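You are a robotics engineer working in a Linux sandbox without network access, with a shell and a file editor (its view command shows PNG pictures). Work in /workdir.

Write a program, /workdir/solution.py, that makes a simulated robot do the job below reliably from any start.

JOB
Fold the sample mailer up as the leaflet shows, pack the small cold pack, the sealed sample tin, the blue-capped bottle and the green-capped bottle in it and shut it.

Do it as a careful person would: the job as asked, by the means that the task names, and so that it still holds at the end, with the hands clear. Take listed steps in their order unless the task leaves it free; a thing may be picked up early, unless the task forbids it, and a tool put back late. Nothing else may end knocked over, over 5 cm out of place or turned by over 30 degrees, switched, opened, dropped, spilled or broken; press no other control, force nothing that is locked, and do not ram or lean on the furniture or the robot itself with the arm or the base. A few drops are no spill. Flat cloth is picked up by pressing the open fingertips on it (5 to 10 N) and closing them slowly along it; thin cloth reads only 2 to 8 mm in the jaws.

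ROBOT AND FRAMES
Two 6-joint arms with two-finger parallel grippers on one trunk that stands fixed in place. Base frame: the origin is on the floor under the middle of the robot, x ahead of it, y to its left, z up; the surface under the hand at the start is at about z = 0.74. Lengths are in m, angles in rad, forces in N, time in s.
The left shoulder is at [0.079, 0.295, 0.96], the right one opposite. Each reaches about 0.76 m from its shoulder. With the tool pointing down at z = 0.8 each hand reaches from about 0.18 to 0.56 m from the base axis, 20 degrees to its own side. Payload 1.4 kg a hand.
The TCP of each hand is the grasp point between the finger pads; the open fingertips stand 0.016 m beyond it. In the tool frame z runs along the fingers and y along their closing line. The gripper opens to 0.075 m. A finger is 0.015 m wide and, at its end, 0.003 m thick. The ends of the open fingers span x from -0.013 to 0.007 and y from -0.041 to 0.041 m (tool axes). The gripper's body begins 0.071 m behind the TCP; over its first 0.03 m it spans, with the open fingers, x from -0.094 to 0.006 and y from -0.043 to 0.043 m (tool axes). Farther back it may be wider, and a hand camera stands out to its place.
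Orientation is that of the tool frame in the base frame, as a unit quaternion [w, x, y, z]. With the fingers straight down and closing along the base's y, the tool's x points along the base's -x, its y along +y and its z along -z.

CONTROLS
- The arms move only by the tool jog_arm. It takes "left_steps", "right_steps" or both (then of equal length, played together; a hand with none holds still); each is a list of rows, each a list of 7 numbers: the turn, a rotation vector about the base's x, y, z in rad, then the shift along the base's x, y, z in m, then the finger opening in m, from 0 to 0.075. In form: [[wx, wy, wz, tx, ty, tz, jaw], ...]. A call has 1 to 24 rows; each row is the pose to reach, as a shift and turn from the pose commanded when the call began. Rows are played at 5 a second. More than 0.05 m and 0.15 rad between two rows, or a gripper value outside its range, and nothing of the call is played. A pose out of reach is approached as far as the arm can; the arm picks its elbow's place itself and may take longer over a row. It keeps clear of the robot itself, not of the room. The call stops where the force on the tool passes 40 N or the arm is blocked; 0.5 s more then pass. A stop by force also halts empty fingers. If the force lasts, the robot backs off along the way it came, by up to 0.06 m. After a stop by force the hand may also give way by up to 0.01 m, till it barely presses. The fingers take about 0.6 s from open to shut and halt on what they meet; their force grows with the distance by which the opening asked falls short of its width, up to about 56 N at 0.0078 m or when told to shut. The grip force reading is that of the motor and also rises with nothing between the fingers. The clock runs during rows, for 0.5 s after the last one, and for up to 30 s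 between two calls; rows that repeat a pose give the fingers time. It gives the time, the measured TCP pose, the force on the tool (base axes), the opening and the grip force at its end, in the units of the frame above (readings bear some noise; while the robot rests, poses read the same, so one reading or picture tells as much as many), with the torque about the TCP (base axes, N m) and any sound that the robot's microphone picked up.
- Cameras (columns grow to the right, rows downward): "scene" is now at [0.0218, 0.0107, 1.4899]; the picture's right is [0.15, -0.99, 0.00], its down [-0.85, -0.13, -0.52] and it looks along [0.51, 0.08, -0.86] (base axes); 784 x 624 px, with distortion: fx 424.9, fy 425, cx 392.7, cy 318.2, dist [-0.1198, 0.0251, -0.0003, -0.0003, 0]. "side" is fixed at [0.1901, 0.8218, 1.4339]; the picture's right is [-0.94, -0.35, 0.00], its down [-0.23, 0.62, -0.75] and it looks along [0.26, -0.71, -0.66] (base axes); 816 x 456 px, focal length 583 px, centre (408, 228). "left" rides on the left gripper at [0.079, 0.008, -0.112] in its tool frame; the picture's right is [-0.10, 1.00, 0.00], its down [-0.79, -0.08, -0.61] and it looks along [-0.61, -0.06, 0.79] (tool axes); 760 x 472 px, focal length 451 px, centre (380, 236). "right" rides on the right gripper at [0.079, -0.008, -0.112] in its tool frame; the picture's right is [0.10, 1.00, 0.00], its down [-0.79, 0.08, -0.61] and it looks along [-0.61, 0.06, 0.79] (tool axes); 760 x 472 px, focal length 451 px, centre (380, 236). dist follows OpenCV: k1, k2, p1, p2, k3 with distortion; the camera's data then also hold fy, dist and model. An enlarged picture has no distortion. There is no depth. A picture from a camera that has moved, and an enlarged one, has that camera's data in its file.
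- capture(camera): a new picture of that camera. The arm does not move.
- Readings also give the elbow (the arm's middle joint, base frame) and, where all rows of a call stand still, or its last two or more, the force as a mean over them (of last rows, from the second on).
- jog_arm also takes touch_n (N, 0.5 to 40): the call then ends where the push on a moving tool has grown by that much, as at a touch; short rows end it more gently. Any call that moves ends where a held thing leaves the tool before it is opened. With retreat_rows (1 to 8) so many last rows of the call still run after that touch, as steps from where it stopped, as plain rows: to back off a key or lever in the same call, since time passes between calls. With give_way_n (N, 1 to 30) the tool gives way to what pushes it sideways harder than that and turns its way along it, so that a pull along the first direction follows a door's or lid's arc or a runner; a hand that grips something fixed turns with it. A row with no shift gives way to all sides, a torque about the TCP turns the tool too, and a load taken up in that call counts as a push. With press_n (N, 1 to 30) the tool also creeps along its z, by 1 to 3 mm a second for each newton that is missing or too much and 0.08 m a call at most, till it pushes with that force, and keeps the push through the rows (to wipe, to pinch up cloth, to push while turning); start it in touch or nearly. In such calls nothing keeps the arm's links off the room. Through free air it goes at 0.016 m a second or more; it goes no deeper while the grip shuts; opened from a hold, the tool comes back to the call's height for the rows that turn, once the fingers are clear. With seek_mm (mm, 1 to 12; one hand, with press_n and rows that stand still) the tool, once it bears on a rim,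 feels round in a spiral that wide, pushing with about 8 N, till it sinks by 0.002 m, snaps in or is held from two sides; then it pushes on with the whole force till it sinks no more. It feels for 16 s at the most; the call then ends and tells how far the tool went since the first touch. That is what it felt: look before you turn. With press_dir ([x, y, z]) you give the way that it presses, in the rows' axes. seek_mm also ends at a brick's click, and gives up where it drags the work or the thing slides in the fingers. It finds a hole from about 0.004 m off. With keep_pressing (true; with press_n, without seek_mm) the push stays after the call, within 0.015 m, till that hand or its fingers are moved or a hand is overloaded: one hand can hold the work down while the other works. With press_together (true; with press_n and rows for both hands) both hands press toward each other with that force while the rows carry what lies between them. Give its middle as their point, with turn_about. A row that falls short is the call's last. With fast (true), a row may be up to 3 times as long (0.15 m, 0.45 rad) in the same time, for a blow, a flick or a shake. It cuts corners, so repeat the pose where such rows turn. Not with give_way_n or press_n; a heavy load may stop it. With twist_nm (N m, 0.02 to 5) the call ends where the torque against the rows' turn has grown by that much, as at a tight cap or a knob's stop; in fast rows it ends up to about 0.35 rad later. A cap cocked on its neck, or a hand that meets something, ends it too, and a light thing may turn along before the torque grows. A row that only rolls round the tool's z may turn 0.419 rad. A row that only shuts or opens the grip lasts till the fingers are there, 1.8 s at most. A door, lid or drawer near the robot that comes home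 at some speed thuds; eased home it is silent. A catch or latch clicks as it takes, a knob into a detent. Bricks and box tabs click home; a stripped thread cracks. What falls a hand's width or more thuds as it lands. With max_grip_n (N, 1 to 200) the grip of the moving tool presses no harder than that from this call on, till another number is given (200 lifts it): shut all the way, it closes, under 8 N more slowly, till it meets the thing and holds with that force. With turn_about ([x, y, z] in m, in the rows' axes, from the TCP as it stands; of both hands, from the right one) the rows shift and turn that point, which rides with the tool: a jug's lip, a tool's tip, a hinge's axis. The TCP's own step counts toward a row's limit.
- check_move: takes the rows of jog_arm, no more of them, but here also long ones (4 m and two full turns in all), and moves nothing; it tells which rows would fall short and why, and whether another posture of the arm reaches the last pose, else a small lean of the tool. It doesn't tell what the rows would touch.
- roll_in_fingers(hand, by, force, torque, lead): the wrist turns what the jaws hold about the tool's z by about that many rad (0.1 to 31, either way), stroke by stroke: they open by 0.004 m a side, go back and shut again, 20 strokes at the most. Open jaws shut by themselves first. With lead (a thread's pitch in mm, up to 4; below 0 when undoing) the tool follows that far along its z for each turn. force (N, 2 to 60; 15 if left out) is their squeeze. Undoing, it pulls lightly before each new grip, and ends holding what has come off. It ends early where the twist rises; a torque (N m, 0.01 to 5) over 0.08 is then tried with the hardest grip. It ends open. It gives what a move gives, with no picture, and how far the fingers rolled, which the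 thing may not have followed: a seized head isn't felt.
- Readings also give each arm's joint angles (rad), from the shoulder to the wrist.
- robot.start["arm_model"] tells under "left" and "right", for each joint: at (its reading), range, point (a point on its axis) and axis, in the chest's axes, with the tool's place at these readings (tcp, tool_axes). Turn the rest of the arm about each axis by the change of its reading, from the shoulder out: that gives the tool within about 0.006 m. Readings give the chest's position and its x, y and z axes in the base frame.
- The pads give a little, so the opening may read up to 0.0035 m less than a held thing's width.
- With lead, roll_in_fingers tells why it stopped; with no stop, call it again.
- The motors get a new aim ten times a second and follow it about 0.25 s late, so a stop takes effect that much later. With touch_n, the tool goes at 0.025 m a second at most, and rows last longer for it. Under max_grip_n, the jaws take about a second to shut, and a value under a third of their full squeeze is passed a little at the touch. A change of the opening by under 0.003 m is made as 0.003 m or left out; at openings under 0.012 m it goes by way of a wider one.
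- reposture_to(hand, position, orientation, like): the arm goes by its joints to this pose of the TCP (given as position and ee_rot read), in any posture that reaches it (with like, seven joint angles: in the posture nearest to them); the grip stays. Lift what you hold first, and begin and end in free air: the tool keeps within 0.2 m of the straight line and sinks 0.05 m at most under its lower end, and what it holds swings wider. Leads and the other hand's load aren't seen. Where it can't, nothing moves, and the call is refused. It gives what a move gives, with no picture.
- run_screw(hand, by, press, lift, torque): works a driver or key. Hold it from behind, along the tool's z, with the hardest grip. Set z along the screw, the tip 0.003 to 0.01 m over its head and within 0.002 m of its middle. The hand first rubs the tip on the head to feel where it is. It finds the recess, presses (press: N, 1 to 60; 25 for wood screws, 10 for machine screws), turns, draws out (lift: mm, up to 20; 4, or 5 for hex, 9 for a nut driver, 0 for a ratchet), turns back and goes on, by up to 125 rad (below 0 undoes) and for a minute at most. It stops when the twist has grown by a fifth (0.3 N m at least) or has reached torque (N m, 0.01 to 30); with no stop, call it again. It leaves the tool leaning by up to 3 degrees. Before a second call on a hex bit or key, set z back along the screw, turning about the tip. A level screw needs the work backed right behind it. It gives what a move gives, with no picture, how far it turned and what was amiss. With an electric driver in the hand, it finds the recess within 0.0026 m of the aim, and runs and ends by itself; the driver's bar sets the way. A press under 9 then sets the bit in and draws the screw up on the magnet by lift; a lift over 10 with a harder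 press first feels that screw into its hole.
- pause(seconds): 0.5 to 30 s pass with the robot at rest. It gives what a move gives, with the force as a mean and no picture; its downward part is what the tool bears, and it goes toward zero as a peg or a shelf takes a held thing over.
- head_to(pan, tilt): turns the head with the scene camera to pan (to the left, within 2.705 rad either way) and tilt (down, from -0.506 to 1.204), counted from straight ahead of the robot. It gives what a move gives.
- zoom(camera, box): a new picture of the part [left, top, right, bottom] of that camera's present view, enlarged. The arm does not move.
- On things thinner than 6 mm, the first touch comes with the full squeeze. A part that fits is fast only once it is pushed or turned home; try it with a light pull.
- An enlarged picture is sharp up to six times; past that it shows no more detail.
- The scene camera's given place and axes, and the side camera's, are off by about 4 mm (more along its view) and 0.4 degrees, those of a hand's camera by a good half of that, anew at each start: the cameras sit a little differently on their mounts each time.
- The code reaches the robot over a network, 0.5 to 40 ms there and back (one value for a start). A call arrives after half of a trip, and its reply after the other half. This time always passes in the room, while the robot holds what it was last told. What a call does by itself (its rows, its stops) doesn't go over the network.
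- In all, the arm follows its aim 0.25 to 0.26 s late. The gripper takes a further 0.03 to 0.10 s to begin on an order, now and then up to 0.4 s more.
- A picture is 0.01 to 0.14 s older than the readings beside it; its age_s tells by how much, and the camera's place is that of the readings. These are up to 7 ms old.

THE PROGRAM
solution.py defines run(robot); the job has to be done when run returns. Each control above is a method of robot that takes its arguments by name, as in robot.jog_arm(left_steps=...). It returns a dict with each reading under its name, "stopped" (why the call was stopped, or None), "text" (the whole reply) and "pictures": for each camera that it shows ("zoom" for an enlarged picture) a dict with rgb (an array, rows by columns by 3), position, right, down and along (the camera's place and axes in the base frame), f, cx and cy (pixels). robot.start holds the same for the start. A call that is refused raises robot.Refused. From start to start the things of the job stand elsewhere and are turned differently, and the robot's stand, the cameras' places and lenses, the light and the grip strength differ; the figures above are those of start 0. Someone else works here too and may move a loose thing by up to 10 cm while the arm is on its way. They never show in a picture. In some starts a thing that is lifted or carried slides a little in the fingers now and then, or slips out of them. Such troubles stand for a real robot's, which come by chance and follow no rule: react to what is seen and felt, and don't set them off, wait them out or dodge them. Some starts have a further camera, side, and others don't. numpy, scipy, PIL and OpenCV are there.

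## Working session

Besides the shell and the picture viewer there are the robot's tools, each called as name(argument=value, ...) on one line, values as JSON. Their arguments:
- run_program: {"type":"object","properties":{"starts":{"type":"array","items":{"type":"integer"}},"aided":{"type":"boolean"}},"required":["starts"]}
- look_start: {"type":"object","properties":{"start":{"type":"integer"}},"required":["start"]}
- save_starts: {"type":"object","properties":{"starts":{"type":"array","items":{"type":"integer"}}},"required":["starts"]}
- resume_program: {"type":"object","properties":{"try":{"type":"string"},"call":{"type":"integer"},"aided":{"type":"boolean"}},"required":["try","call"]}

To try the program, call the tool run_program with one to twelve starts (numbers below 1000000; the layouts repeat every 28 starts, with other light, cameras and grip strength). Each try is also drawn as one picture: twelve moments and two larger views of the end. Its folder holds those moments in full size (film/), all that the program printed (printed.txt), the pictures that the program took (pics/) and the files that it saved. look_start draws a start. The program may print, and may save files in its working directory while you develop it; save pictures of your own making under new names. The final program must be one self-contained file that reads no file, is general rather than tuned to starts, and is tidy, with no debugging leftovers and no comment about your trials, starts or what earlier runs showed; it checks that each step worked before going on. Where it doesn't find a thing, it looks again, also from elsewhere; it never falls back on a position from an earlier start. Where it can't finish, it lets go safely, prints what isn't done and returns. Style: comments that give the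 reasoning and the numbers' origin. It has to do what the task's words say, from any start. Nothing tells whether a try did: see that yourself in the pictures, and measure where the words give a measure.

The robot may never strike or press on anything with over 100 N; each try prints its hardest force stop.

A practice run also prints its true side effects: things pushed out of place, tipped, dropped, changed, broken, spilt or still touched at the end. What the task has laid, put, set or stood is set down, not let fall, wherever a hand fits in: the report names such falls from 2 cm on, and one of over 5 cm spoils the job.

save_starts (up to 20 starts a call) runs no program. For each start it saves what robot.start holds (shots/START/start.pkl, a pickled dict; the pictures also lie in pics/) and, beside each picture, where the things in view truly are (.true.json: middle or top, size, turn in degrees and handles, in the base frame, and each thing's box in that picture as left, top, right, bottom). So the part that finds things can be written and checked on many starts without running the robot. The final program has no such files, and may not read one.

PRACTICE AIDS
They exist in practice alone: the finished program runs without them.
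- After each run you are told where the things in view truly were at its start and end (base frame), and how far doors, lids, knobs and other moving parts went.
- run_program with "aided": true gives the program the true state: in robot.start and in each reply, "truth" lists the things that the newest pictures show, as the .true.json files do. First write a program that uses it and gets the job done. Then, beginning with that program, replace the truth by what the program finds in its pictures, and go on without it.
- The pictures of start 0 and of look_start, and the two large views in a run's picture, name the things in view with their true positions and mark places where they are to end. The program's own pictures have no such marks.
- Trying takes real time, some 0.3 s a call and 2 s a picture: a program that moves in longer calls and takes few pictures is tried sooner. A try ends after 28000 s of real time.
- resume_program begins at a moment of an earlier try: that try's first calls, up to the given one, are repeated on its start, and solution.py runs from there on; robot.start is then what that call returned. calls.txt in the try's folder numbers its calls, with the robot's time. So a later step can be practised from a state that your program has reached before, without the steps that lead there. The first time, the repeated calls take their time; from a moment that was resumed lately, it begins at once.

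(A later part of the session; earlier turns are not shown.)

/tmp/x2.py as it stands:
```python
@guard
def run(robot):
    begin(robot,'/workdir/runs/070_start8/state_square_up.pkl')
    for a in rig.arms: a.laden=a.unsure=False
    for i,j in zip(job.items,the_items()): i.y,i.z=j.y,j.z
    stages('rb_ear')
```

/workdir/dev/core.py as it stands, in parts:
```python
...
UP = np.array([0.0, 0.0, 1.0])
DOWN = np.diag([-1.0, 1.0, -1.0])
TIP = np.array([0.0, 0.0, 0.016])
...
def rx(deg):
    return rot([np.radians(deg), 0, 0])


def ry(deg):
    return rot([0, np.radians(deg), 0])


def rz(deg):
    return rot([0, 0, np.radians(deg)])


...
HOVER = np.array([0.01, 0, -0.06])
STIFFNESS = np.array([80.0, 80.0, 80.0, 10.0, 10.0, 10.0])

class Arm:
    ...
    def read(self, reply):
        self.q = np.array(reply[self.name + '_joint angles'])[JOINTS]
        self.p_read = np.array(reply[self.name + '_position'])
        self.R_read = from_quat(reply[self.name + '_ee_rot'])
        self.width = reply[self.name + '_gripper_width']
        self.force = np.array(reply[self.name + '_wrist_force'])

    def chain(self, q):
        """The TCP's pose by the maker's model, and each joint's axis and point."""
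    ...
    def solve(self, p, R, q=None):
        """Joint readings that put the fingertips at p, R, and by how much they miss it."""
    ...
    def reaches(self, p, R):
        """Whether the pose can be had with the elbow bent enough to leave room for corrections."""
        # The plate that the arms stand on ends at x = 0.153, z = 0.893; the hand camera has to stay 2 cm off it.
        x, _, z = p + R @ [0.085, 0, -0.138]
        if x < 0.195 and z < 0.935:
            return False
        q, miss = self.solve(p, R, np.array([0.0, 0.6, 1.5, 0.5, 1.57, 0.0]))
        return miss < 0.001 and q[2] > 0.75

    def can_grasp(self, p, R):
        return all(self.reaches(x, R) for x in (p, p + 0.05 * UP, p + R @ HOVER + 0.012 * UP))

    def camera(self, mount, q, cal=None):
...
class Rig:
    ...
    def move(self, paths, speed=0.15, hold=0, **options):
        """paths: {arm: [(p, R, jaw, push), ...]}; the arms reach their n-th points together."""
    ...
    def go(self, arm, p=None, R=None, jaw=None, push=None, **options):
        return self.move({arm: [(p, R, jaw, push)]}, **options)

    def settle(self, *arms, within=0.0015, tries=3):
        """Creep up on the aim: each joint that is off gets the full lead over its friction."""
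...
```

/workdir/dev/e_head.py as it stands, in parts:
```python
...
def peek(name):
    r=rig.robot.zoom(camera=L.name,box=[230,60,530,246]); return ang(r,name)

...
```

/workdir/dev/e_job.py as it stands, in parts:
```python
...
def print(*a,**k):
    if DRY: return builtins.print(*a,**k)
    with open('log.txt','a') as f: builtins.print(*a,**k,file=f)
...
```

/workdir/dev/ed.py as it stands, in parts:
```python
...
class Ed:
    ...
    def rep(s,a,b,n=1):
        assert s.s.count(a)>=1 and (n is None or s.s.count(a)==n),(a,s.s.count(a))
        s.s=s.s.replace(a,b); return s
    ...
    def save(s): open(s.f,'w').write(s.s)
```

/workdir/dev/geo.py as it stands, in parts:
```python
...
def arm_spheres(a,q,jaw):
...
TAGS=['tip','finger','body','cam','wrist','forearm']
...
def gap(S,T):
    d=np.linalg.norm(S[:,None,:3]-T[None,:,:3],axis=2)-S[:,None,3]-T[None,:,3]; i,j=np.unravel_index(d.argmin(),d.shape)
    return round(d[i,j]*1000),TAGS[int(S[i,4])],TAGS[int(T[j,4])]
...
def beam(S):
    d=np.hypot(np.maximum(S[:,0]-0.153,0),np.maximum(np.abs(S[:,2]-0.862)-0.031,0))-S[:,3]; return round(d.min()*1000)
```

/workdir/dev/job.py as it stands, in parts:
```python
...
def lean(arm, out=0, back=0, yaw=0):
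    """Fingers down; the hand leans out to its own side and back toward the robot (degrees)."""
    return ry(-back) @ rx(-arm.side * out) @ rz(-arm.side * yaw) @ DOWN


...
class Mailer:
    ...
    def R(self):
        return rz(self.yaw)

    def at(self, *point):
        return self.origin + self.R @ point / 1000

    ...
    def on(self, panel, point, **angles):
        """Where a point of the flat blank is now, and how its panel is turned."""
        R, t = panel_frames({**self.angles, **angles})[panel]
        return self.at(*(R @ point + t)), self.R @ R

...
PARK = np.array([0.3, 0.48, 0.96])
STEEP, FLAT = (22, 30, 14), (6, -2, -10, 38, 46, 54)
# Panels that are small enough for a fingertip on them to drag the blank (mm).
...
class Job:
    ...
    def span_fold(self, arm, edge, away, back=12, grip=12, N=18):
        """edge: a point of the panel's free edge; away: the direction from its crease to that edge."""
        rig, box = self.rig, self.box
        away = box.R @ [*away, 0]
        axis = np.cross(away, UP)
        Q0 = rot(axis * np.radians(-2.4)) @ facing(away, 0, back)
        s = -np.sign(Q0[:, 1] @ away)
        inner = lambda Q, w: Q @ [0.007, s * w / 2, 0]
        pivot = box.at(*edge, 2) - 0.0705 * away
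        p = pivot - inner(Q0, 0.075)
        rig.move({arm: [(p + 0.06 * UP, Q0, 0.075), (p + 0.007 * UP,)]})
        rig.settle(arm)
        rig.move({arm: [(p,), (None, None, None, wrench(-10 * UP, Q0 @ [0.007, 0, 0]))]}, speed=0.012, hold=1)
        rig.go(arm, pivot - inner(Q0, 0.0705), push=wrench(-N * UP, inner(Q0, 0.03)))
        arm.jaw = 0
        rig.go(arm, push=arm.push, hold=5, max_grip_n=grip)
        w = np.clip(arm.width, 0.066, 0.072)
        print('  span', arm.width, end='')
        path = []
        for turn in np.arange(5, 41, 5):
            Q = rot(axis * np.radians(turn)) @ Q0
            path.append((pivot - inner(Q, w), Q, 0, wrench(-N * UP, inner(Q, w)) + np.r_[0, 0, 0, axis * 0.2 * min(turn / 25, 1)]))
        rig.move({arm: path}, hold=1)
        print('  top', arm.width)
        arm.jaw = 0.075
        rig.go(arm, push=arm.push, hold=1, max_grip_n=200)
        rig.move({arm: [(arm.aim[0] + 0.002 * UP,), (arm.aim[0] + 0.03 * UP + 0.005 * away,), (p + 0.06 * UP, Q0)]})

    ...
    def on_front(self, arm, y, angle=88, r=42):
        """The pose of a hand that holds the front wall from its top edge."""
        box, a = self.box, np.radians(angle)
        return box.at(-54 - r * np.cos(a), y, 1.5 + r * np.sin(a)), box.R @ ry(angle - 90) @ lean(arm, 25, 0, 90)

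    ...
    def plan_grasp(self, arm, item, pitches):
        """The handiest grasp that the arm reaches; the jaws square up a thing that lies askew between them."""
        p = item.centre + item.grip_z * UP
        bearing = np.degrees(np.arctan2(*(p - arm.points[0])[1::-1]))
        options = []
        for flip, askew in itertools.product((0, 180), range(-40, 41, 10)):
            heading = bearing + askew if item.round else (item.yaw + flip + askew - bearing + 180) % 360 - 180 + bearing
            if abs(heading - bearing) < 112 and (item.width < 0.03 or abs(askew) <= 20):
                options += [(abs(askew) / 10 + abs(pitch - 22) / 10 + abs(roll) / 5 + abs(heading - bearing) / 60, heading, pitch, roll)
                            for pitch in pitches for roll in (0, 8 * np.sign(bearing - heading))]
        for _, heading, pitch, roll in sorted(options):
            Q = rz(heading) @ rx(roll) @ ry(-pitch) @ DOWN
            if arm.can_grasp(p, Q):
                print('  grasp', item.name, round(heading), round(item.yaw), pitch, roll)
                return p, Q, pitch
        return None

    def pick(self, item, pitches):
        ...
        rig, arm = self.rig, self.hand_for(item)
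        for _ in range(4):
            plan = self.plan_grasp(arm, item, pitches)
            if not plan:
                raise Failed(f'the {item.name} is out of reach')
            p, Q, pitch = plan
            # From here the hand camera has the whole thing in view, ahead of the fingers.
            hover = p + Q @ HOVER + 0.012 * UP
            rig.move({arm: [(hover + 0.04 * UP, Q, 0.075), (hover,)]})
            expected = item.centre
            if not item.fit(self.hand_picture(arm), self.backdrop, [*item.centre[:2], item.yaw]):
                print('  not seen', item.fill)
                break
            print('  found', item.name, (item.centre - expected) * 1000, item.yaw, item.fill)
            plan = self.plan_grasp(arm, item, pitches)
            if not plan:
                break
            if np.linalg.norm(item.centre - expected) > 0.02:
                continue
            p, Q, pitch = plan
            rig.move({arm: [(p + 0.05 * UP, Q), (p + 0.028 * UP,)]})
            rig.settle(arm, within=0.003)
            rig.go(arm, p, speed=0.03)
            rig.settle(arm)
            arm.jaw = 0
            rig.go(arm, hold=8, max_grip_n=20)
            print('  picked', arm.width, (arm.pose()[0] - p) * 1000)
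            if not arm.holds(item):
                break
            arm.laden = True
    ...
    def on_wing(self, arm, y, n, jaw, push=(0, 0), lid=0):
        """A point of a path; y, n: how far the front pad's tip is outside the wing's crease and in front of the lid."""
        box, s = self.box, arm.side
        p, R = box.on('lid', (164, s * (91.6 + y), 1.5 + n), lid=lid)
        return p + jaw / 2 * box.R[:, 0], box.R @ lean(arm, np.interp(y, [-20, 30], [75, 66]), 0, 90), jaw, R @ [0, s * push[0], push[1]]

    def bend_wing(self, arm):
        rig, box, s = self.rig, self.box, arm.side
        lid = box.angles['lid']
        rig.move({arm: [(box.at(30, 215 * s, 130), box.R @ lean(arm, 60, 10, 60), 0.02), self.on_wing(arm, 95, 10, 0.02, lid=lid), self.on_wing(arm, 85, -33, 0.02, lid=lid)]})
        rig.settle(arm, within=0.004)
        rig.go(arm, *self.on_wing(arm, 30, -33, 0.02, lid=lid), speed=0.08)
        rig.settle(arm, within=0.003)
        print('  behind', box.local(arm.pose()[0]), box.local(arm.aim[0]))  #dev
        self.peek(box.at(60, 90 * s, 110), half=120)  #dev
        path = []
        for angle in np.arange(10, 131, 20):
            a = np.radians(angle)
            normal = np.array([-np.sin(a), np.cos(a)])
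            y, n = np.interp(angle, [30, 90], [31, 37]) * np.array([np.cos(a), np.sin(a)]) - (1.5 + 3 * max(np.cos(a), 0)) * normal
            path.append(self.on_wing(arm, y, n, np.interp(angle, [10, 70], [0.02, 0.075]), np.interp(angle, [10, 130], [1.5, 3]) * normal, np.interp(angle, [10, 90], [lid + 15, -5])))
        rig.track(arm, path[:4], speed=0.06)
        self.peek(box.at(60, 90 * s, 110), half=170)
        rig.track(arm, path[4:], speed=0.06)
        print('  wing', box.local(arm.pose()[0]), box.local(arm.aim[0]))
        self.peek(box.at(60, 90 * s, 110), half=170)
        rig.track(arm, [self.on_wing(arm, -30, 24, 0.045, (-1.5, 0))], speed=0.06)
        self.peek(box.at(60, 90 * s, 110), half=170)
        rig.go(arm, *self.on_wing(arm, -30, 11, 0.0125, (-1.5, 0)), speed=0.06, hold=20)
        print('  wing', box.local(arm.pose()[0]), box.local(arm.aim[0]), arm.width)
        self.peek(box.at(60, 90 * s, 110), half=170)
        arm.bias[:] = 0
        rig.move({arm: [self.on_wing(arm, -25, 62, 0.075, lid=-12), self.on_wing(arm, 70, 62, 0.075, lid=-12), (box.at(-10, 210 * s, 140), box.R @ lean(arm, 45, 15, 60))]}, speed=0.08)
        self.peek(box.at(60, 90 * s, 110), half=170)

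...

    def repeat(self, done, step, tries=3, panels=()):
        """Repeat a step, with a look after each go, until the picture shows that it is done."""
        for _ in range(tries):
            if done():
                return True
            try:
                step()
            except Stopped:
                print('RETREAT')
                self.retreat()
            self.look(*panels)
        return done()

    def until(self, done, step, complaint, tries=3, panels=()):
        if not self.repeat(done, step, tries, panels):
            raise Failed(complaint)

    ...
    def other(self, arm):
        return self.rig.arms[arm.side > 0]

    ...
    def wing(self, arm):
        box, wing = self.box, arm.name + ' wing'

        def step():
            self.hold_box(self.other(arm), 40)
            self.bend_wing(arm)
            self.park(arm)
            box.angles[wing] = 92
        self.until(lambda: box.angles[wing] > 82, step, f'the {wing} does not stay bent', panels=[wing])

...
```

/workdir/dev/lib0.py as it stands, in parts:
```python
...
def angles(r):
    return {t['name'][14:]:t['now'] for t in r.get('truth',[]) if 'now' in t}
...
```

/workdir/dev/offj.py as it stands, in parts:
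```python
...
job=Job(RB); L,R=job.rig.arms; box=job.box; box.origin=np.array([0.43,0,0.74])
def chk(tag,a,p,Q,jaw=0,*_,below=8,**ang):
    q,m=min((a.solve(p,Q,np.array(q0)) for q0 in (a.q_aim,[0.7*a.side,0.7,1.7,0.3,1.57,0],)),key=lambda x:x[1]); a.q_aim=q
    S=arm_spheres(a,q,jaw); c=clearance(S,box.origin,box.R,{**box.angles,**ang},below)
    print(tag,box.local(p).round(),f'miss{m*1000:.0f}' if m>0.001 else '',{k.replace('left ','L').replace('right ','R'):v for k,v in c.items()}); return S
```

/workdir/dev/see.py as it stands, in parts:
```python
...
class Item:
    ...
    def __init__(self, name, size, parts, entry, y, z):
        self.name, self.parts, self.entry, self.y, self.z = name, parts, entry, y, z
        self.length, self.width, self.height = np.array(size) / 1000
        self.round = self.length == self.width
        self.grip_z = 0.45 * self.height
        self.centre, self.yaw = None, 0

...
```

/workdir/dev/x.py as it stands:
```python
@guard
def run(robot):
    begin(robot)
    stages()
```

```bash
cd /workdir; cat dev/dry.py dev/geo.py dev/offj.py dev/x2.py dev/lg.sh; head -60 runs/075_start69/log.txt | cut -c1-170 | tail -42
```

```text
"""dry run of solution.py against an ideal robot: python errors, IK misses, arm-arm and beam gaps"""
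import sys, os, pickle, numpy as np
os.makedirs('/tmp/dry',exist_ok=True); os.chdir('/tmp/dry')
G={'__name__':'devmod'}; exec(open('/workdir/solution.py').read(),G); exec(open('/workdir/dev/geo.py').read(),G)
class Fake:
    class Refused(Exception): pass
    def __init__(s):
        s.s0=pickle.load(open('/workdir/shots/%s/start.pkl'%os.environ.get('S',0),'rb')); s.arms={n:G['Arm'](n,s.s0) for n in ('left','right')}
        s.t=0; s.n=0; s.jaw={n:0.075 for n in s.arms}; s.start=dict(s.s0); s.rig=None
        s.truth=None
    def sync(s,rig):
        s.rig=rig
        for a in rig.arms: b=s.arms[a.name]; b.q=a.q.copy(); b.cmd=a.cmd; s.jaw[a.name]=a.jaw
    def reply(s):
        r={'time':round(s.t,1),'stopped':None,'text':'heard: click' if s.width()==0.009 else '','pictures':{k:s.s0['pictures']['scene' if k=='zoom' else k] for k in ('left','right','scene','side','zoom')}}
        r['truth']=[]
        for n,a in s.arms.items():
            p,R=a.chain(a.q)[:2]; r[n+'_joint angles']=list(np.insert(a.q,2,0)); r[n+'_position']=list(p); r[n+'_ee_rot']=G['to_quat'](R)
            r[n+'_gripper_width']=s.jaw[n] if s.jaw[n]>0 else s.width(); r[n+'_wrist_force']=[0,0,0]; r[n+'_torque']=[0,0,0]; r[n+'_gripper_force']=0
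        return r
    def width(s):
        f=sys._getframe()
        while f:
            if 'item' in f.f_locals and f.f_code.co_name in('pick','place','set_down'): return f.f_locals['item'].width
            if f.f_code.co_name=='span_fold': return 0.06
            if f.f_code.co_name=='seat_side': return 0.009
            f=f.f_back
        return 0.002
    def goto(s,n,p,R):
        a=s.arms[n]; a.q,miss=a.solve(p+R@G['TIP'],R,a.q); return miss
    def check(s):
        S={n:G['arm_spheres'](a,a.q,s.jaw[n]) for n,a in s.arms.items()}
        return G['gap'](S['left'],S['right']),min(G['beam'](x) for x in S.values())
    def jog_arm(s,**k):
        s.n+=1; rows={n:k[n+'_steps'] for n in s.arms if n+'_steps' in k}; c0={n:s.arms[n].cmd for n in rows}; worst=((999,),999); miss=0
        for i in range(len(next(iter(rows.values())))):
            for n in rows:
                r=rows[n][i]; a=s.arms[n]; a.cmd=(c0[n][0]+r[3:6],G['rot'](r[:3])@c0[n][1]); miss=max(miss,s.goto(n,*a.cmd)); s.jaw[n]=r[6]
            s.t+=0.2
            if i%3==0 or i==len(rows[n])-1:
                g,b=s.check(); worst=(min(worst[0],g),min(worst[1],b))
        s.t+=0.5
        if worst[0][0]<9 or worst[1]<15 or miss>0.003: print(f'  DRY call {s.n}: gap {worst[0]} beam {worst[1]} miss {miss:.3f}', [f.lineno for f in __import__('traceback').extract_stack()[1:-4]][-2:])
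        return s.reply()
    def reposture_to(s,hand,position,orientation,like=None):
        s.arms[hand].cmd=(np.array(position),G['from_quat'](orientation)); s.goto(hand,*s.arms[hand].cmd); s.t+=2; return s.reply()
    def pause(s,seconds): s.t+=seconds; return s.reply()
    def capture(s,camera): return s.reply()
    def zoom(s,camera,box): return s.reply()
    def head_to(s,**k): return s.reply()
robot=Fake(); ls=G['load_state']
def load_state(rb,path):
    obj=ls(rb,path); robot.sync(getattr(obj,'rig',obj)); return obj
G['load_state']=load_state; G['save_state']=lambda *a: None
import json,glob
def sight(view,arm,o,R): arm.sights.append(0); return True
G['sight']=sight; G['Arm'].calibrate=lambda s: np.zeros(1)
T={t['name']:t for f in glob.glob('/workdir/shots/%s/pics/*.true.json'%os.environ.get('S',0)) for t in json.load(open(f))['things']}
def find(s,picture,backdrop,away=()):
    if s.centre is None: t=[x for k,x in T.items() if s.name in k][0]; s.centre=np.array([*t['centre'][:2],0.74]); s.yaw=t['yaw']
    s.score=s.fill=1; return True
G['Item'].find=G['Item'].fit=find
def find_backdrop(picture,box,e,sides):
    g=G['GRID']; return ((g[...,0]>e+0.44)&(abs(g[...,1]-box.origin[1])<0.25)).astype(np.float32)
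G['find_backdrop']=find_backdrop
G['Job'].seen_inside=lambda s,i: float(np.linalg.norm(i.centre-s.box.origin)<0.1); G['Mailer'].printed_angle=lambda s,p: 91 if s.angles['lid']>80 else None
G['Picture'].__init__=(lambda f: lambda s,pic: f(s,pic) if not hasattr(G.get('job'),'edge') else G['View'].__init__(s,pic))(G['Picture'].__init__)
G['run'](robot); print('dry time',round(robot.t),'calls',robot.n)
# offline clearance model and drawing (dev only)
import pickle
def _line(a,b,n): return [np.array(a,float)+(np.array(b,float)-a)*t for t in np.linspace(0,1,n)]
def hand_spheres(jaw):
    """tool frame about the shut tips, mm: x,y,z,r,tag (0 tip, 1 finger, 2 body, 3 camera)"""
    S=[]
    for s in (1,-1):
        for h in (1.5,6,12,18,25,32,40,48,56,63,70,77):
            t=3+0.12*h if h<25 else min(24,6+0.4*(h-25)); w=6+h if h<=56 else min(97,62+(h-56)*2.5)
            r=min(t/2,4)
            for x in np.linspace(6-r,-w+r,int((w+6)/9)+2):
                for y in {r,t-r}: S.append([x,s*(jaw*500+y),-h,r,0 if h<20 else 1])
    for x in np.linspace(-87,-4,7):
        for y in np.linspace(-31,31,5): S.append([x,y,-91,12,2])
    for h in range(110,200,15): S.append([-44,0,-h,29,2])
    S.append([-82,0,-115,15,2])
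    for x in range(-10,70,10): S.append([x,0,-138,6,3])
    S.append([85,0,-138,20,3])
    return np.array(S)
def arm_spheres(a,q,jaw):
    p,R,axes,pts=a.chain(q); tip=p+R@TIP
    S=hand_spheres(jaw); out=np.c_[tip+S[:,:3]@R.T/1000,S[:,3]/1000,S[:,4]]
    ex=[]
    for d in (0.0,0.015,0.028): ex.append([*(pts[4]+d*axes[4]),0.034,4])
    for P in _line(pts[3],pts[4]+0.0*axes[4],5): ex.append([*P,0.034,4])
    for d in (-0.015,0.015): ex.append([*(pts[3]+d*axes[3]),0.036,4])
    for P in _line(pts[3],pts[2],9)[1:]: ex.append([*P,0.04,5])
    out=np.r_[out,ex]
    # carry over to the calibrated pose
    pt,Rt,_=a.tip(q); out[:,:3]=(out[:,:3]-tip)@(Rt@R.T).T+pt
    return out
def poly_dist(P,poly):
    """P in the flat blank's frame (mm) to the panel's mid-plane polygon"""
    A=np.array(poly,float); B=np.roll(A,-1,0); d=B-A
    t=np.clip(((P[:,None,:2]-A)*d).sum(2)/(d*d).sum(1),0,1)
    e=np.linalg.norm(P[:,None,:2]-A-t[...,None]*d,axis=2).min(1)
    c=((A[:,1]>P[:,1:2])!=(B[:,1]>P[:,1:2]))&(P[:,0:1]<A[:,0]+d[:,0]*(P[:,1:2]-A[:,1])/np.where(d[:,1]==0,1e-9,d[:,1]))
    e[c.sum(1)%2==1]=0
    return np.hypot(e,P[:,2]-1.5)-1.5
TAGS=['tip','finger','body','cam','wrist','forearm']
def clearance(S,o,Rm,angles,below=8):
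    P=(S[:,:3]-o)@Rm*1000; out={}
    for n,(Q,t) in panel_frames(angles).items():
        d=poly_dist((P-t)@Q,PANELS[n][3])-S[:,3]*1000; k=d.argmin()
        if d[k]<below: out[n]=(round(d[k]),TAGS[int(S[k,4])])
    m=S[:,4]>0; z=P[m,2]-S[m,3]*1000
    if z.min()<30 and S[m][z.argmin(),4]>1: out['table']=(round(z.min()),TAGS[int(S[m][z.argmin(),4])])
    return out
def gap(S,T):
    d=np.linalg.norm(S[:,None,:3]-T[None,:,:3],axis=2)-S[:,None,3]-T[None,:,3]; i,j=np.unravel_index(d.argmin(),d.shape)
    return round(d[i,j]*1000),TAGS[int(S[i,4])],TAGS[int(T[j,4])]
def draw(Ss,o,Rm,angles,size=380,scale=0.75,title=''):
    ims=[]
    for V in (np.array([[0,-1,0],[-1,0,0],[0,0,-1.]]),np.array([[0,-1,0],[0,0,-1],[1,0,0.]]),np.array([[-1,0,0],[0,0,-1],[0,-1,0.]])):
        im=np.full((size,size,3),255,np.uint8); items=[]; c=np.array([20,0,110])
        uv=lambda P: ((P-c)@V[:2].T*scale+size/2).astype(np.int32)
        for n,(Q,t) in panel_frames(angles).items():
            P=np.array([[*p,1.5] for p in PANELS[n][3]])@Q.T+t; items.append((P.mean(0)@V[2],'p',uv(P)))
        for k,S in enumerate(Ss):
            P=(S[:,:3]-o)@Rm*1000
            for p,r,g in zip(P,S[:,3],S[:,4]): items.append((p@V[2],'s',(uv(p),max(1,int(r*1000*scale)),(200-25*int(g),120,60) if k==0 else (60,120,200-25*int(g)))))
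        for _,kind,d in sorted(items,key=lambda x:-x[0]):
            if kind=='p': cv2.fillPoly(im,[d],(140,190,225))
            else: cv2.circle(im,tuple(map(int,d[0])),d[1],d[2],-1)
        for _,kind,d in items:
            if kind=='p': cv2.polylines(im,[d],True,(0,0,0),1)
        ims.append(im)
    im=np.hstack(ims); cv2.putText(im,title,(4,14),0,0.45,(0,0,200)); return im
def offline(start=0):
    s=pickle.load(open(f'/workdir/shots/{start}/start.pkl','rb')); return [Arm(n,s) for n in SIDE]
def beam(S):
    d=np.hypot(np.maximum(S[:,0]-0.153,0),np.maximum(np.abs(S[:,2]-0.862)-0.031,0))-S[:,3]; return round(d.min()*1000)
import numpy as np, pickle
exec(open('/workdir/solution.py').read().split('import pickle, os')[0]); exec(open('/workdir/dev/geo.py').read())
np.set_printoptions(precision=2,suppress=True,linewidth=200)
class RB: start=pickle.load(open('/workdir/shots/0/start.pkl','rb'))
job=Job(RB); L,R=job.rig.arms; box=job.box; box.origin=np.array([0.43,0,0.74])
def chk(tag,a,p,Q,jaw=0,*_,below=8,**ang):
    q,m=min((a.solve(p,Q,np.array(q0)) for q0 in (a.q_aim,[0.7*a.side,0.7,1.7,0.3,1.57,0],)),key=lambda x:x[1]); a.q_aim=q
    S=arm_spheres(a,q,jaw); c=clearance(S,box.origin,box.R,{**box.angles,**ang},below)
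    print(tag,box.local(p).round(),f'miss{m*1000:.0f}' if m>0.001 else '',{k.replace('left ','L').replace('right ','R'):v for k,v in c.items()}); return S
@guard
def run(robot):
    begin(robot,'/workdir/runs/073_start28/state_right_wing.pkl')
    stages('shut')
#!/bin/bash
# lg.sh run start from [to]
f=/workdir/runs/$1_start$2/log.txt; [ -f $f ] || f=$(ls /workdir/runs/$1_start$2/*/log.txt)
sed -n "/== $3/,/== ${4:-zzz}/p" $f | grep -v "^sight\|CHECKP" | sed 's/np.float64//g; s/-capped bottle//; s/array//g; s/\([0-9]\.[0-9][0-9][0-9]\)[0-9]*/\1/g; s/\([0-9][0-9]\)\.[0-9]\+/\1/g' | tr -s ' ' | cut -c1-${W:-200}
sight left 203 203 [-0.7  1.  -1. ] [-0.1 -0.2 -0.4]
[1.5 1.5 0.6 1.2 2.3 1.  1.4]
LOOK t38 [ 0.315 -0.074] 46.5 q1.00 err [-1 -2] -0.5  | 
CHECKPOINT cal_left time 38.0
== cal_right
sight right 219 220 [-1.2 -3.2 -0.5] [-0.5 -0.3  0.9]
[0.]
sight right 182 181 [-1.4  0.  -1. ] [ 0.  -0.7  0.2]
[0.7 0.7]
sight right 253 300 [-3.   0.3  1.6] [-0.3  0.  -0. ]
[1.1 0.8 0.7]
sight right 185 179 [ 1.  -0.8 -0.8] [-0.3  0.2 -0.1]
[1.1 0.9 0.9 0.9]
sight right 268 261 [-1.   0.7 -0.8] [-0.1 -0.4  0.2]
[1.3 1.  1.  1.4 1.2]
sight right 217 245 [-0.8  0.7 -1.6] [-0.1  0.1 -0.2]
[1.3 1.1 0.8 1.3 1.9 1.4]
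sight right 212 213 [-0.2 -0.1 -0.2] [ 0.1 -0.2  0.4]
[1.3 1.1 0.8 1.6 1.9 1.4 1.4]
LOOK t71 [ 0.315 -0.074] 46.5 q1.00 err [-1 -2] -0.5  | 
CHECKPOINT cal_right time 70.6
== make_room
  items [(0.9, np.float64(0.89)), (0.92, np.float64(0.95)), (0.69, np.float64(0.8)), (0.68, np.float64(0.45))]
  grasp cold pack -54 126 22 0
  grasp green-capped bottle -56 324 22 0
  grasp tin -10 0 22 0
  found tin [ 1.125 -1.125  0.   ] 0.0 0.9780564379981382
  grasp tin -10 0 22 0
  picked 0.0484 [ 1.9164 -1.6054  1.5974]
aside tin [ 0.45   -0.425   0.7499] 0.005
LOOK t94 [ 0.315 -0.074] 46.5 q1.00 err [-1 -2] -0.5  | 
  items [(0.9, np.float64(0.89)), (0.9, np.float64(0.9)), (0.69, np.float64(0.8)), (0.68, np.float64(0.44))]
  grasp tin -17 0 22 0
  grasp cold pack -54 126 22 0
  grasp green-capped bottle -56 324 22 0
  grasp blue-capped bottle -138 202 14 0
  found blue-capped bottle [-1.125 -1.875  0.   ] 201.75 0.6701239896597868
  grasp blue-capped bottle -138 202 14 0
  reply: left hand out of reach, approached as far as the arm can: row 3 (row 3: the arm would meet the robot's body; short by 0.004 m and 0.0 rad)
  reply: left hand out of reach, approached as far as the arm can: row 1 (row 1: the arm would meet the robot's body; short by 0.003 m and 0.017 rad)
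  reply: left hand out of reach, approached as far as the arm can: row 2 (row 2: the arm would meet the robot's body; short by 0.003 m and 0.017 rad)
  reply: left hand out of reach, approached as far as the arm can: row 1 (row 1: the arm would meet the robot's body; short by 0.006 m and 0.0 rad)
```

```bash
cd /workdir; cat > /tmp/a.py <<'E'
exec(open('/workdir/dev/offj.py').read())
for q in ([0.61,0.14,2.46,0.6,1.32,-1.78],[0.6,0.15,2.46,0.57,1.32,-1.81]):
    q=np.array(q); S=arm_spheres(L,q,0.075)
    d=np.hypot(np.maximum(S[:,0]-0.153,0),np.maximum(np.abs(S[:,2]-0.862)-0.031,0))-S[:,3]
    k=d.argmin(); p,R,axes,pts=L.chain(q)
    print(d[k],S[k],'tool',R.T@(S[k,:3]-p-R@TIP),p); print(pts); print(L.limits)
    for t in range(6):
        m=S[:,4]==t; print(TAGS[t],d[m].min(), (np.linalg.norm(S[m,:2]-L.points[0][:2],axis=1)-S[m,3]).min())
E
python3 /tmp/a.py; grep -h "robot's body\|out of reach" runs/07[345]_start*/log.txt | sed 's/[0-9.]\+/N/g' | sort | uniq -c | sort -rn | head; grep -l "out of reach" runs/07[345]_start*/log.txt
```

```text
-0.003493535004812417 [0.15 0.16 0.87 0.   1.  ] tool [-0.09 -0.06 -0.07] [0.25 0.17 0.8 ]
[[0.06 0.3  0.92]
 [0.08 0.29 0.96]
 [0.11 0.27 1.22]
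 [0.25 0.17 1.04]
 [0.28 0.15 0.97]
 [0.24 0.16 0.93]]
[[-2.58  3.02]
 [-1.54  2.06]
 [ 0.03  3.05]
 [-1.54  1.54]
 [ 0.03  3.11]
 [-2.06  2.06]]
tip 0.056679869860256665 0.18387435870298105
finger -0.003493535004812417 0.16351036274213723
body 0.014895091834454654 0.1822076075000529
cam 0.1076550218489306 0.22932779070246095
wrist 0.1133216779924274 0.19903333949173796
forearm 0.1498933442572106 0.01682559420724712
0.0016213829996600017 [0.16 0.16 0.87 0.   1.  ] tool [-0.09 -0.06 -0.07] [0.26 0.17 0.79]
[[0.06 0.3  0.92]
 [0.08 0.29 0.96]
 [0.11 0.27 1.22]
 [0.25 0.17 1.04]
 [0.28 0.15 0.96]
 [0.25 0.16 0.93]]
[[-2.58  3.02]
 [-1.54  2.06]
 [ 0.03  3.05]
 [-1.54  1.54]
 [ 0.03  3.11]
 [-2.06  2.06]]
tip 0.06451173470082011 0.19031165570520528
finger 0.0016213829996600017 0.16696816615944146
body 0.019372586847782685 0.18514511196170516
cam 0.11173567108507848 0.23360604210142008
wrist 0.11563346333518149 0.1998443594092599
forearm 0.14904619188327453 0.019438236415031306
     40   reply: left hand out of reach, approached as far as the arm can: row N (row N: the arm would meet the robot's body; short by N m and N rad)
runs/075_start69/log.txt
```

```bash
cd /workdir; W=175 dev/lg.sh 075 63 right_side sides_up; W=175 dev/lg.sh 075 60 pack3 flap; W=175 dev/lg.sh 075 56 rb_ear rf_ear;  W=175 dev/lg.sh 075 57 rb_ear rf_ear
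```

```text
== right_side
 pinch 0.002
LOOK t798 [ 0.429 -0.001] -0.5 q0.94 err [-6 4] 0.5 F=27/nan BW=89/88 lid=-20/-19 | FW=88 LIW=88 LWT=91 RFE=84
 truth [0.434, -0.004, 0.742] y-1.0 t0 FW=88 LFE=90 LIW=88 LOW=90 LWT=91 RBE=90 RFE=90 RIW=12 ROW=90 RWT=99
 roll [ 24 -95 75] [ 28. -95 78 ] 0.070 [-2.5 -2. 1. ]
 truth [0.434, -0.005, 0.742] y-1.0 t0 FW=89 LFE=90 LIW=88 LWT=91 RBE=89 RFE=89 RIW=3 RLW=-1 ROW=83 RWT=73
 roll [ 30 -82 59] [ 28. -86 56] 0.067 [-0.4 -1.2 3.1]
 truth [0.434, -0.005, 0.742] y-1.0 t0 FW=88 LFE=90 LIW=88 LOW=90 LWT=91 RBE=89 RFE=89 RIW=11 ROW=82 RWT=93
 roll [ 35 -80 49] [ 28. -81 41] 0.053 [-1.6 -1.4 3.5]
 truth [0.434, -0.004, 0.741] y-1.0 t0 FW=88 LFE=90 LIW=88 LOW=90 LWT=91 RBE=89 RFE=89 RIW=47 ROW=83 RWT=74
 roll [ 25 -82 27] [ 28. -84 29] 0.043 [-2.1 -1.1 1.5]
 truth [0.434, -0.005, 0.742] y-1.0 t0 FW=89 LFE=90 LIW=88 LOW=90 LWT=91 RBE=89 RFE=89 RIW=44 ROW=89 RWT=98
 roll [ 27 -89 22] [ 28. -91. 22.] 0.030 [-1.3 -0.2 1.2]
 truth [0.434, -0.004, 0.742] y-1.0 t0 FW=89 LFE=90 LIW=88 LOW=90 LWT=91 RBE=89 RFE=89 RIW=61 ROW=89 RWT=98
 reply: stopped in row 2 (left hand): the force on the tool passed its limit at 40 N (the readings are from after the stop); the commanded pose is now the measured one
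 stopped: [(([ 0.6 , 0.55, 2.2 , -0.35, 2.01, 0.45]), ([-1.4, 0.2, 1. ]))]
RETREAT
LOOK t866 [0.43 0. ] -1.3 q0.99 err [-6 4] -0.3 F=26/nan BW=88/nan lid=-19/nan ROW=89/90 RWT=10/78 RIW=-0/101 | LIW=88 LWT=91
 pinch 0.002
LOOK t874 [0.43 0. ] -1.1 q0.99 err [-5 4] -0.1 F=26/nan BW=88/88 lid=-19/-19 | FW=88 LIW=88 LWT=91
 reply: heard: click, click
 truth [0.433, -0.002, 0.742] y-1.0 t0 FW=89 LFE=90 LIW=88 LOW=90 LWT=91 RBE=90 RFE=90 RIW=99 ROW=90 RWT=80
 roll [ 22 -95 72] [ 28. -95 78 ] 0.070 [-3.5 -2.3 1.1]
 truth [0.433, -0.002, 0.742] y-1.0 t0 FW=89 LFE=90 LIW=88 LWT=91 RBE=90 RFE=90 RIW=99 RLW=-1 ROW=90 RWT=80
 roll [ 21 -90 49] [ 28. -86 56] 0.066 [-1.8 -0.8 0.2]
 truth [0.433, -0.002, 0.742] y-1.0 t0 FW=89 LFE=90 LIW=88 LOW=90 LWT=91 RBE=90 RFE=90 RIW=99 ROW=90 RWT=80
 roll [ 26 -81 39] [ 28. -81 41] 0.054 [-1.7 -1.7 0.5]
 truth [0.433, -0.002, 0.742] y-1.0 t0 FW=89 LFE=90 LIW=88 LOW=90 LWT=91 RBE=90 RFE=90 RIW=99 ROW=90 RWT=80
 roll [ 29 -83 31] [ 28. -84 29] 0.044 [-1.9 -2.6 1.2]
 truth [0.433, -0.002, 0.742] y-1.0 t0 FW=89 LFE=90 LIW=88 LOW=90 LWT=91 RBE=90 RFE=90 RIW=99 ROW=90 RWT=80
 roll [ 34 -90 28] [ 28. -91. 22.] 0.030 [-3. -1.9 1.9]
 truth [0.433, -0.002, 0.742] y-1.0 t0 FW=89 LFE=90 LIW=88 LOW=90 LWT=91 RBE=90 RFE=90 RIW=99 ROW=90 RWT=80
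 squeezed [ 28 -100 20] 0.008 [0.7 1.1 0.9]
 truth [0.433, -0.001, 0.742] y-1.0 t0 FW=89 LFE=90 LIW=88 LOW=90 LWT=91 RBE=90 RFE=90 RIW=99 ROW=90 RWT=81
 pressed [ 23 -99 17 ] [-46 -99 69] 0.009 [-2.3 -1.7 27]
 truth [0.433, -0.001, 0.744] y-1.0 t2 FW=91 LFE=90 LIW=88 LOW=90 LWT=91 RBE=90 RFE=90 RIW=90 ROW=90 RWT=90
 pressed [ 26 -98 17] [-45 -99 67] 0.014 [-1.6 -0.7 25]
 truth [0.433, -0.001, 0.741] y0.0 t0 FW=89 LFE=90 LIW=88 LOW=90 LWT=91 RBE=90 RFE=90 RIW=89 ROW=90 RWT=91
LOOK t930 [0.428 0.003] -0.4 q0.99 err [-5 4] 0.6 F=26/nan BW=90/90 lid=-19/-19 ROW=89/nan RWT=87/nan RIW=93/nan | FW=89 LIW=88 LWT=91
== sides_up
== pack3
 packed? green 1.52 0.0
 packed? green 1.52 0.0
 items [(0.62, (0.3))]
 grasp green 3 3 22 0
 not seen -0.297
RETREAT
LOOK t985 [ 0.445 -0.001] 1.5 q0.99 err [-6 -2] -0.5 F=25/nan lid=-24/nan | LWT=90 RWT=90
 packed? green 1.52 0.0
 items [(0.62, (0.3))]
 grasp green 5 4 22 0
 found green [ 3.375 -2.625 0. ] 2.25 0.615
 grasp green 2 2 30 0
 picked 0.025 [ 2.053 0.005 -0.103]
 lowered [ 1.446 73 29] [ 2. 73. 28] 0.025 [ 0.1 -1.1 0.6]
 placed [ 9.566 63 29] 0.025 [-0.8 0.5 3.4]
LOOK t1023 [ 0.445 -0.001] 1.5 q0.99 err [-6 -2] -0.5 F=25/nan lid=-24/nan | LWT=90 RWT=90
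 packed? green 2.16 0.16
== flap
== rb_ear
LOOK t438 [0.43 0.002] 0.1 q0.86 err [ 8 -7] 0.1 F=21/nan BW=86/nan lid=-21/nan RBE=-42/nan | 
 pinch 0.002
LOOK t446 [0.43 0.002] 0.5 q0.89 err [ 8 -7] 0.5 F=20/nan BW=86/87 lid=-20/-22 | FW=88
 ear1 [ 42 -108 22] [ 23 -103 20]
 truth [0.416, 0.007, 0.742] y-2.0 t0 BW=97 FW=90 LFE=-42 RBE=19 RFE=-42 RLW=-1
 truth [0.416, 0.007, 0.742] y-2.0 t0 BW=95 FW=89 LFE=-42 RBE=5 RLW=-1
LOOK t467 [ 0.424 -0. ] -2.0 q0.92 err [ 8 -7] -0.0 F=22/nan BW=94/95 lid=-22/-22 RBE=5/nan | FW=89
 ear1 [ 21 -103 20] [ 20 -103 20 ]
 truth [0.416, 0.007, 0.742] y-2.0 t0 BW=92 FW=89 LFE=-42 RBE=88 RFE=-42 RLW=-1
 truth [0.416, 0.007, 0.742] y-2.0 t0 BW=92 FW=89 LFE=-42 RBE=46 RLW=-1
 truth [0.417, 0.007, 0.742] y-2.0 t0 BW=83 FW=89 LFE=-42 RBE=143 RFE=-42 RLW=-1
LOOK t521 [0.425 0. ] -1.5 q0.91 err [ 8 -8] 0.5 F=21/nan BW=83/83 lid=-22/-22 RBE=85/nan | FW=89
== rf_ear
== rb_ear
LOOK t443 [ 0.431 -0. ] -0.1 q0.89 err [3 1] -1.1 F=14/nan BW=88/nan lid=-21/nan RBE=-41/nan | LFE=-36 RFE=-36
 pinch 0.002
LOOK t452 [ 0.431 -0. ] -0.4 q0.89 err [3 1] -0.4 F=13/nan BW=86/88 lid=-18/-22 | FW=88 LFE=-36 RFE=-36
 ear1 [ 39 -107 22 ] [ 23 -103 20 ]
 truth [0.419, -0.001, 0.742] y-2.0 t0 BW=96 FW=90 LFE=-36 RBE=24 RFE=-36 RLW=-1
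 truth [0.419, -0.001, 0.742] y-2.0 t0 BW=94 FW=90 LBE=-42 LFE=-36 RBE=4 RLW=-1
LOOK t474 [ 0.421 -0. ] -2.3 q0.85 err [2 1] -1.3 F=15/nan BW=94/94 lid=-21/-22 RBE=5/nan | LFE=-36 RFE=-36
 ear1 [ 20 -103 20] [ 20 -103 20 ]
 truth [0.419, -0.001, 0.742] y-1.0 t0 BW=92 FW=90 LFE=-36 RBE=83 RFE=-36 RLW=-1
 truth [0.419, -0.001, 0.742] y-1.0 t0 BW=92 FW=90 LBE=-42 LFE=-36 RBE=44 RLW=-1
 truth [0.419, 0.0, 0.742] y-1.0 t0 BW=82 FW=90 LFE=-35 RBE=140 RFE=-35 RLW=-1
LOOK t528 [0.422 0. ] -1.9 q0.89 err [3 0] -0.9 F=14/nan BW=82/82 lid=-20/-21 RBE=84/nan | FW=90 LFE=-35 RFE=-35
== rf_ear
```

```bash
cd /workdir; cp dev/job.py dev/job_075.py; cp dev/core.py dev/core_075.py; cat dev/ed.py
cat > /tmp/e.py <<'E'
import sys; sys.path.insert(0,'/workdir/dev')
from ed import Ed
e=Ed('core.py')
e.rep('''        # The plate that the arms stand on ends at x = 0.153, z = 0.893; the hand camera has to stay 2 cm off it.
        x, _, z = p + R @ [0.085, 0, -0.138]
        if x < 0.195 and z < 0.935:
            return False
        q, miss = self.solve(p, R, np.array([0.0, 0.6, 1.5, 0.5, 1.57, 0.0]))
        return miss < 0.001 and q[2] > 0.75
''','''        q, miss = self.solve(p, R, np.array([0.0, 0.6, 1.5, 0.5, 1.57, 0.0]))
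        p, R = self.chain(q)[:2]
        # The plate that the arms stand on ends at x = 0.153, z = 0.893; the hand has to stay 2 cm off it.
        x, _, z = (p + (TIP + BULK[:, :3]) @ R.T).T - BULK[:, 3]
        return miss < 0.001 and q[2] > 0.75 and not ((x < 0.173) & (z < 0.913)).any()
''')
e.rep('''STIFFNESS =''','''BULK = np.array([(0.085, 0, -0.138, 0.02), (-0.097, 0.063, -0.075, 0), (-0.097, -0.063, -0.075, 0)])
STIFFNESS =''')
e.save()
e=Ed('job.py')
e.rep("(6, -2, -10, 38, 46, 54)","(6, -2, -10, -18, 38, 46, 54)")
e.rep('''    def bend_wing(self, arm):
''','''    def break_wing(self, arm):
        rig, box, wing = self.rig, self.box, arm.name + ' wing'
        upright = box.on(wing, np.zeros(3), lid=0, **{wing: 0})[1]

        def hold(lid, angle):
            p, R = box.on(wing, (170, 118 * arm.side, 1.5), lid=lid, **{wing: angle})
            return p, R @ upright.T @ box.R @ lean(arm, 66, 0, 90)
        first = box.angles['lid'], box.angles[wing]
        p, Q = hold(*first)
        rig.move({arm: [(box.at(30, 215 * arm.side, 130), box.R @ lean(arm, 60, 10, 60), 0.04), (p - 0.06 * Q[:, 2], Q), (p,)]})
        rig.settle(arm, within=0.003)
        arm.jaw = 0
        rig.go(arm, hold=4, max_grip_n=200)
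        print('  wing pinch', arm.width)  #dev
        rig.move({arm: [hold(*a) for a in np.linspace(first, (10, 45), 5)]}, hold=2)
        self.peek(box.at(60, 90 * arm.side, 110), half=170)  #dev
        p, Q = hold(1, 18)
        rig.move({arm: [(p, Q), (None, None, 0.02), (None,), (None,), (p - 0.06 * Q[:, 2],)]})
        self.peek(box.at(60, 90 * arm.side, 110), half=170)  #dev
        box.angles.update({'lid': 1, wing: 18})

    def bend_wing(self, arm):
''')
e.rep("self.on_wing(arm, -30, 11, 0.0125, (-1.5, 0))","self.on_wing(arm, -30, 15, 0.018, (-1.5, 0))")
e.rep("self.on_wing(arm, -25, 62, 0.075, lid=-12), self.on_wing(arm, 70, 62, 0.075, lid=-12)","self.on_wing(arm, -25, 63, 0.075), self.on_wing(arm, 70, 63, 0.075)")
e.rep('''            self.bend_wing(arm)
''','''            if box.angles[wing] < 12:
                self.break_wing(arm)
            self.bend_wing(arm)
''')
e.rep("box.angles[wing] = 92","box.angles[wing] = 89")
e.rep("box.angles[wing] > 82, step, f'the {wing} does not stay bent', panels","box.angles[wing] > 80, step, f'the {wing} does not stay bent', panels")
e.rep("def repeat(self, done, step, tries=3,","def repeat(self, done, step, tries,")
e.rep("complaint, tries=3,","complaint, tries=5,")
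e.rep('''        for _, heading, pitch, roll in sorted(options):
            Q = rz(heading) @ rx(roll) @ ry(-pitch) @ DOWN
            if arm.can_grasp(p, Q):
''','''        options = [(cost, pitch, rz(heading) @ rx(roll) @ ry(-pitch) @ DOWN) for cost, heading, pitch, roll in options]
        # A grasp like one that the arm has been stopped in comes last.
        for _, pitch, Q in sorted(options, key=lambda o: o[0] + 10 * sum(np.linalg.norm(o[2] - bad) < 0.35 for bad in item.balked)):
            if arm.can_grasp(p, Q):
''')
e.rep("print('  grasp', item.name, round(heading), round(item.yaw), pitch, roll)","print('  grasp', item.name, round(np.degrees(np.arctan2(-Q[0, 1], Q[1, 1]))), round(item.yaw), pitch)")
e.rep('''            rig.move({arm: [(hover + 0.04 * UP, Q, 0.075), (hover,)]})
''','''            item.balked.append(Q)
            rig.move({arm: [(hover + 0.04 * UP, Q, 0.075), (hover,)]})
            item.balked.pop()
''')
e.rep('''            rig.move({arm: [(p + 0.05 * UP, Q), (p + 0.028 * UP,)]})
''','''            item.balked.append(Q)
            rig.move({arm: [(p + 0.05 * UP, Q), (p + 0.028 * UP,)]})
''')
e.rep('''            rig.settle(arm)
            arm.jaw = 0
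            rig.go(arm, hold=8, max_grip_n=20)
''','''            rig.settle(arm)
            item.balked.pop()
            arm.jaw = 0
            rig.go(arm, hold=8, max_grip_n=20)
''')
e.save()
e=Ed('see.py'); e.rep("self.centre, self.yaw = None, 0","self.centre, self.yaw, self.balked = None, 0, []"); e.save()
E
python3 /tmp/e.py && dev/build.sh dev/x.py
cat > /tmp/a.py <<'E'
exec(open('/workdir/dev/offj.py').read())
import builtins,time
P=builtins.print
box.angles.update({'front wall':89,'back wall':90,'flap':61,'lid':-21})
for s in('left','right'): box.angles.update({s+' front ear':89,s+' back ear':89,s+' outer wall':90,s+' wall top':90,s+' inner wall':90})
for x0 in (0.41,0.46):
  box.origin=np.array([x0,0,.74])
  for arm in (L,R):
    wing=arm.name+' wing'; upright=box.on(wing,np.zeros(3),lid=0,**{wing:0})[1]
    o=job.other(arm); p,Q=job.on_front(o,40*o.side); So=chk('holder',o,p,Q,0.003)
    for lid,angle in ((-21,0),(-10,15),(0,0),(10,45),(1,18)):
        p,Rr=box.on(wing,(170,118*arm.side,1.5),lid=lid,**{wing:angle}); Q=Rr@upright.T@box.R@lean(arm,66,0,90)
        S=chk(f'{arm.name} {lid} {angle}',arm,p,Q,0.003 if angle else 0.04,lid=lid,**{wing:angle}); P('     gap',gap(S,So),beam(S),arm.q_aim)
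E
python3 /tmp/a.py
```

```text
import re
class Ed:
    def __init__(s,f): s.f='/workdir/dev/'+f; s.s=open(s.f).read()
    def rep(s,a,b,n=1):
        assert s.s.count(a)>=1 and (n is None or s.s.count(a)==n),(a,s.s.count(a))
        s.s=s.s.replace(a,b); return s
    def func(s,name,new,top=False):
        m=re.search(r'^def %s\(.*?(?=\n\n\S|\Z)'%name if top else r'^    def %s\(.*?(?=\n    def |\n    @|\n    # ---|\n\n\S|\Z)'%name,s.s,re.S|re.M); assert m,name
        s.s=s.s[:m.start()]+new.strip('\n')+'\n'+s.s[m.end():] if new else s.s[:m.start()]+s.s[m.end()+1:]
        return s
    def save(s): open(s.f,'w').write(s.s)
holder [-55. -40.  43.]  {'front wall': (-1, 'tip')}
left -21 0 [ 72. 118. 114.]  {}
     gap (133, 'tip', 'finger') 219 [ 0.07  0.98  1.13  1.24  0.4  -1.4 ]
left -10 15 [ 56. 117. 118.]  {'Lwing': (0, 'tip')}
     gap (133, 'tip', 'finger') 233 [ 0.1   0.51  1.93  0.19  0.53 -0.8 ]
left 0 0 [ 54. 118. 117.]  {}
     gap (121, 'tip', 'finger') 243 [ 0.08  0.63  1.72  0.61  0.43 -1.37]
left 10 45 [ 27. 110. 113.]  {'Lwing': (0, 'finger')}
     gap (102, 'finger', 'finger') 82 [ 0.32  0.35  2.68 -1.14  1.17 -0.26]
left 1 18 [ 45. 117. 117.]  {'Lwing': (0, 'finger')}
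     gap (124, 'tip', 'finger') 197 [ 0.12  0.39  2.21 -0.24  0.6  -0.72]
holder [-55.  40.  43.]  {'front wall': (-1, 'tip')}
right -21 0 [  72. -118.  114.]  {}
     gap (133, 'tip', 'finger') 219 [ 0.07  0.98  1.13  1.24  0.4  -1.4 ]
right -10 15 [  56. -117.  118.]  {'Rwing': (0, 'finger')}
     gap (133, 'tip', 'finger') 233 [ 0.1   0.51  1.93  0.19  0.53 -0.8 ]
right 0 0 [  54. -118.  117.]  {}
     gap (121, 'tip', 'finger') 243 [ 0.08  0.63  1.72  0.61  0.43 -1.37]
right 10 45 [  27. -110.  113.]  {'Rwing': (0, 'finger')}
     gap (102, 'finger', 'finger') 82 [ 0.32  0.35  2.68 -1.14  1.17 -0.26]
right 1 18 [  45. -117.  117.]  {'Rwing': (0, 'finger')}
     gap (124, 'tip', 'finger') 197 [ 0.12  0.39  2.21 -0.24  0.6  -0.72]
holder [-55. -40.  43.]  {'front wall': (-1, 'tip')}
left -21 0 [ 72. 118. 114.] miss2 {}
     gap (133, 'tip', 'finger') 191 [ 0.06  1.26  0.58  1.48  0.4  -1.37]
left -10 15 [ 56. 117. 118.]  {'Lwing': (0, 'finger')}
     gap (133, 'tip', 'finger') 243 [ 0.09  0.68  1.65  0.32  0.53 -0.82]
left 0 0 [ 54. 118. 117.]  {}
     gap (121, 'tip', 'finger') 236 [ 0.07  0.81  1.4   0.77  0.42 -1.39]
left 10 45 [ 27. 110. 113.]  {'Lwing': (0, 'finger')}
     gap (102, 'finger', 'finger') 123 [ 0.27  0.45  2.48 -1.03  1.12 -0.27]
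left 1 18 [ 45. 117. 117.]  {'Lwing': (0, 'finger')}
     gap (124, 'tip', 'finger') 225 [ 0.11  0.54  1.97 -0.12  0.58 -0.74]
holder [-55.  40.  43.]  {'front wall': (-1, 'tip')}
right -21 0 [  72. -118.  114.] miss2 {}
     gap (133, 'tip', 'finger') 191 [ 0.07  1.26  0.58  1.48  0.4  -1.37]
right -10 15 [  56. -117.  118.]  {'Rwing': (0, 'finger')}
     gap (133, 'tip', 'finger') 243 [ 0.09  0.68  1.65  0.32  0.53 -0.82]
right 0 0 [  54. -118.  117.]  {}
     gap (121, 'tip', 'finger') 236 [ 0.07  0.81  1.4   0.77  0.42 -1.39]
right 10 45 [  27. -110.  113.]  {'Rwing': (0, 'finger')}
     gap (102, 'finger', 'finger') 123 [ 0.27  0.45  2.48 -1.03  1.12 -0.27]
right 1 18 [  45. -117.  117.]  {'Rwing': (0, 'finger')}
     gap (124, 'tip', 'finger') 224 [ 0.11  0.54  1.97 -0.12  0.59 -0.74]
```

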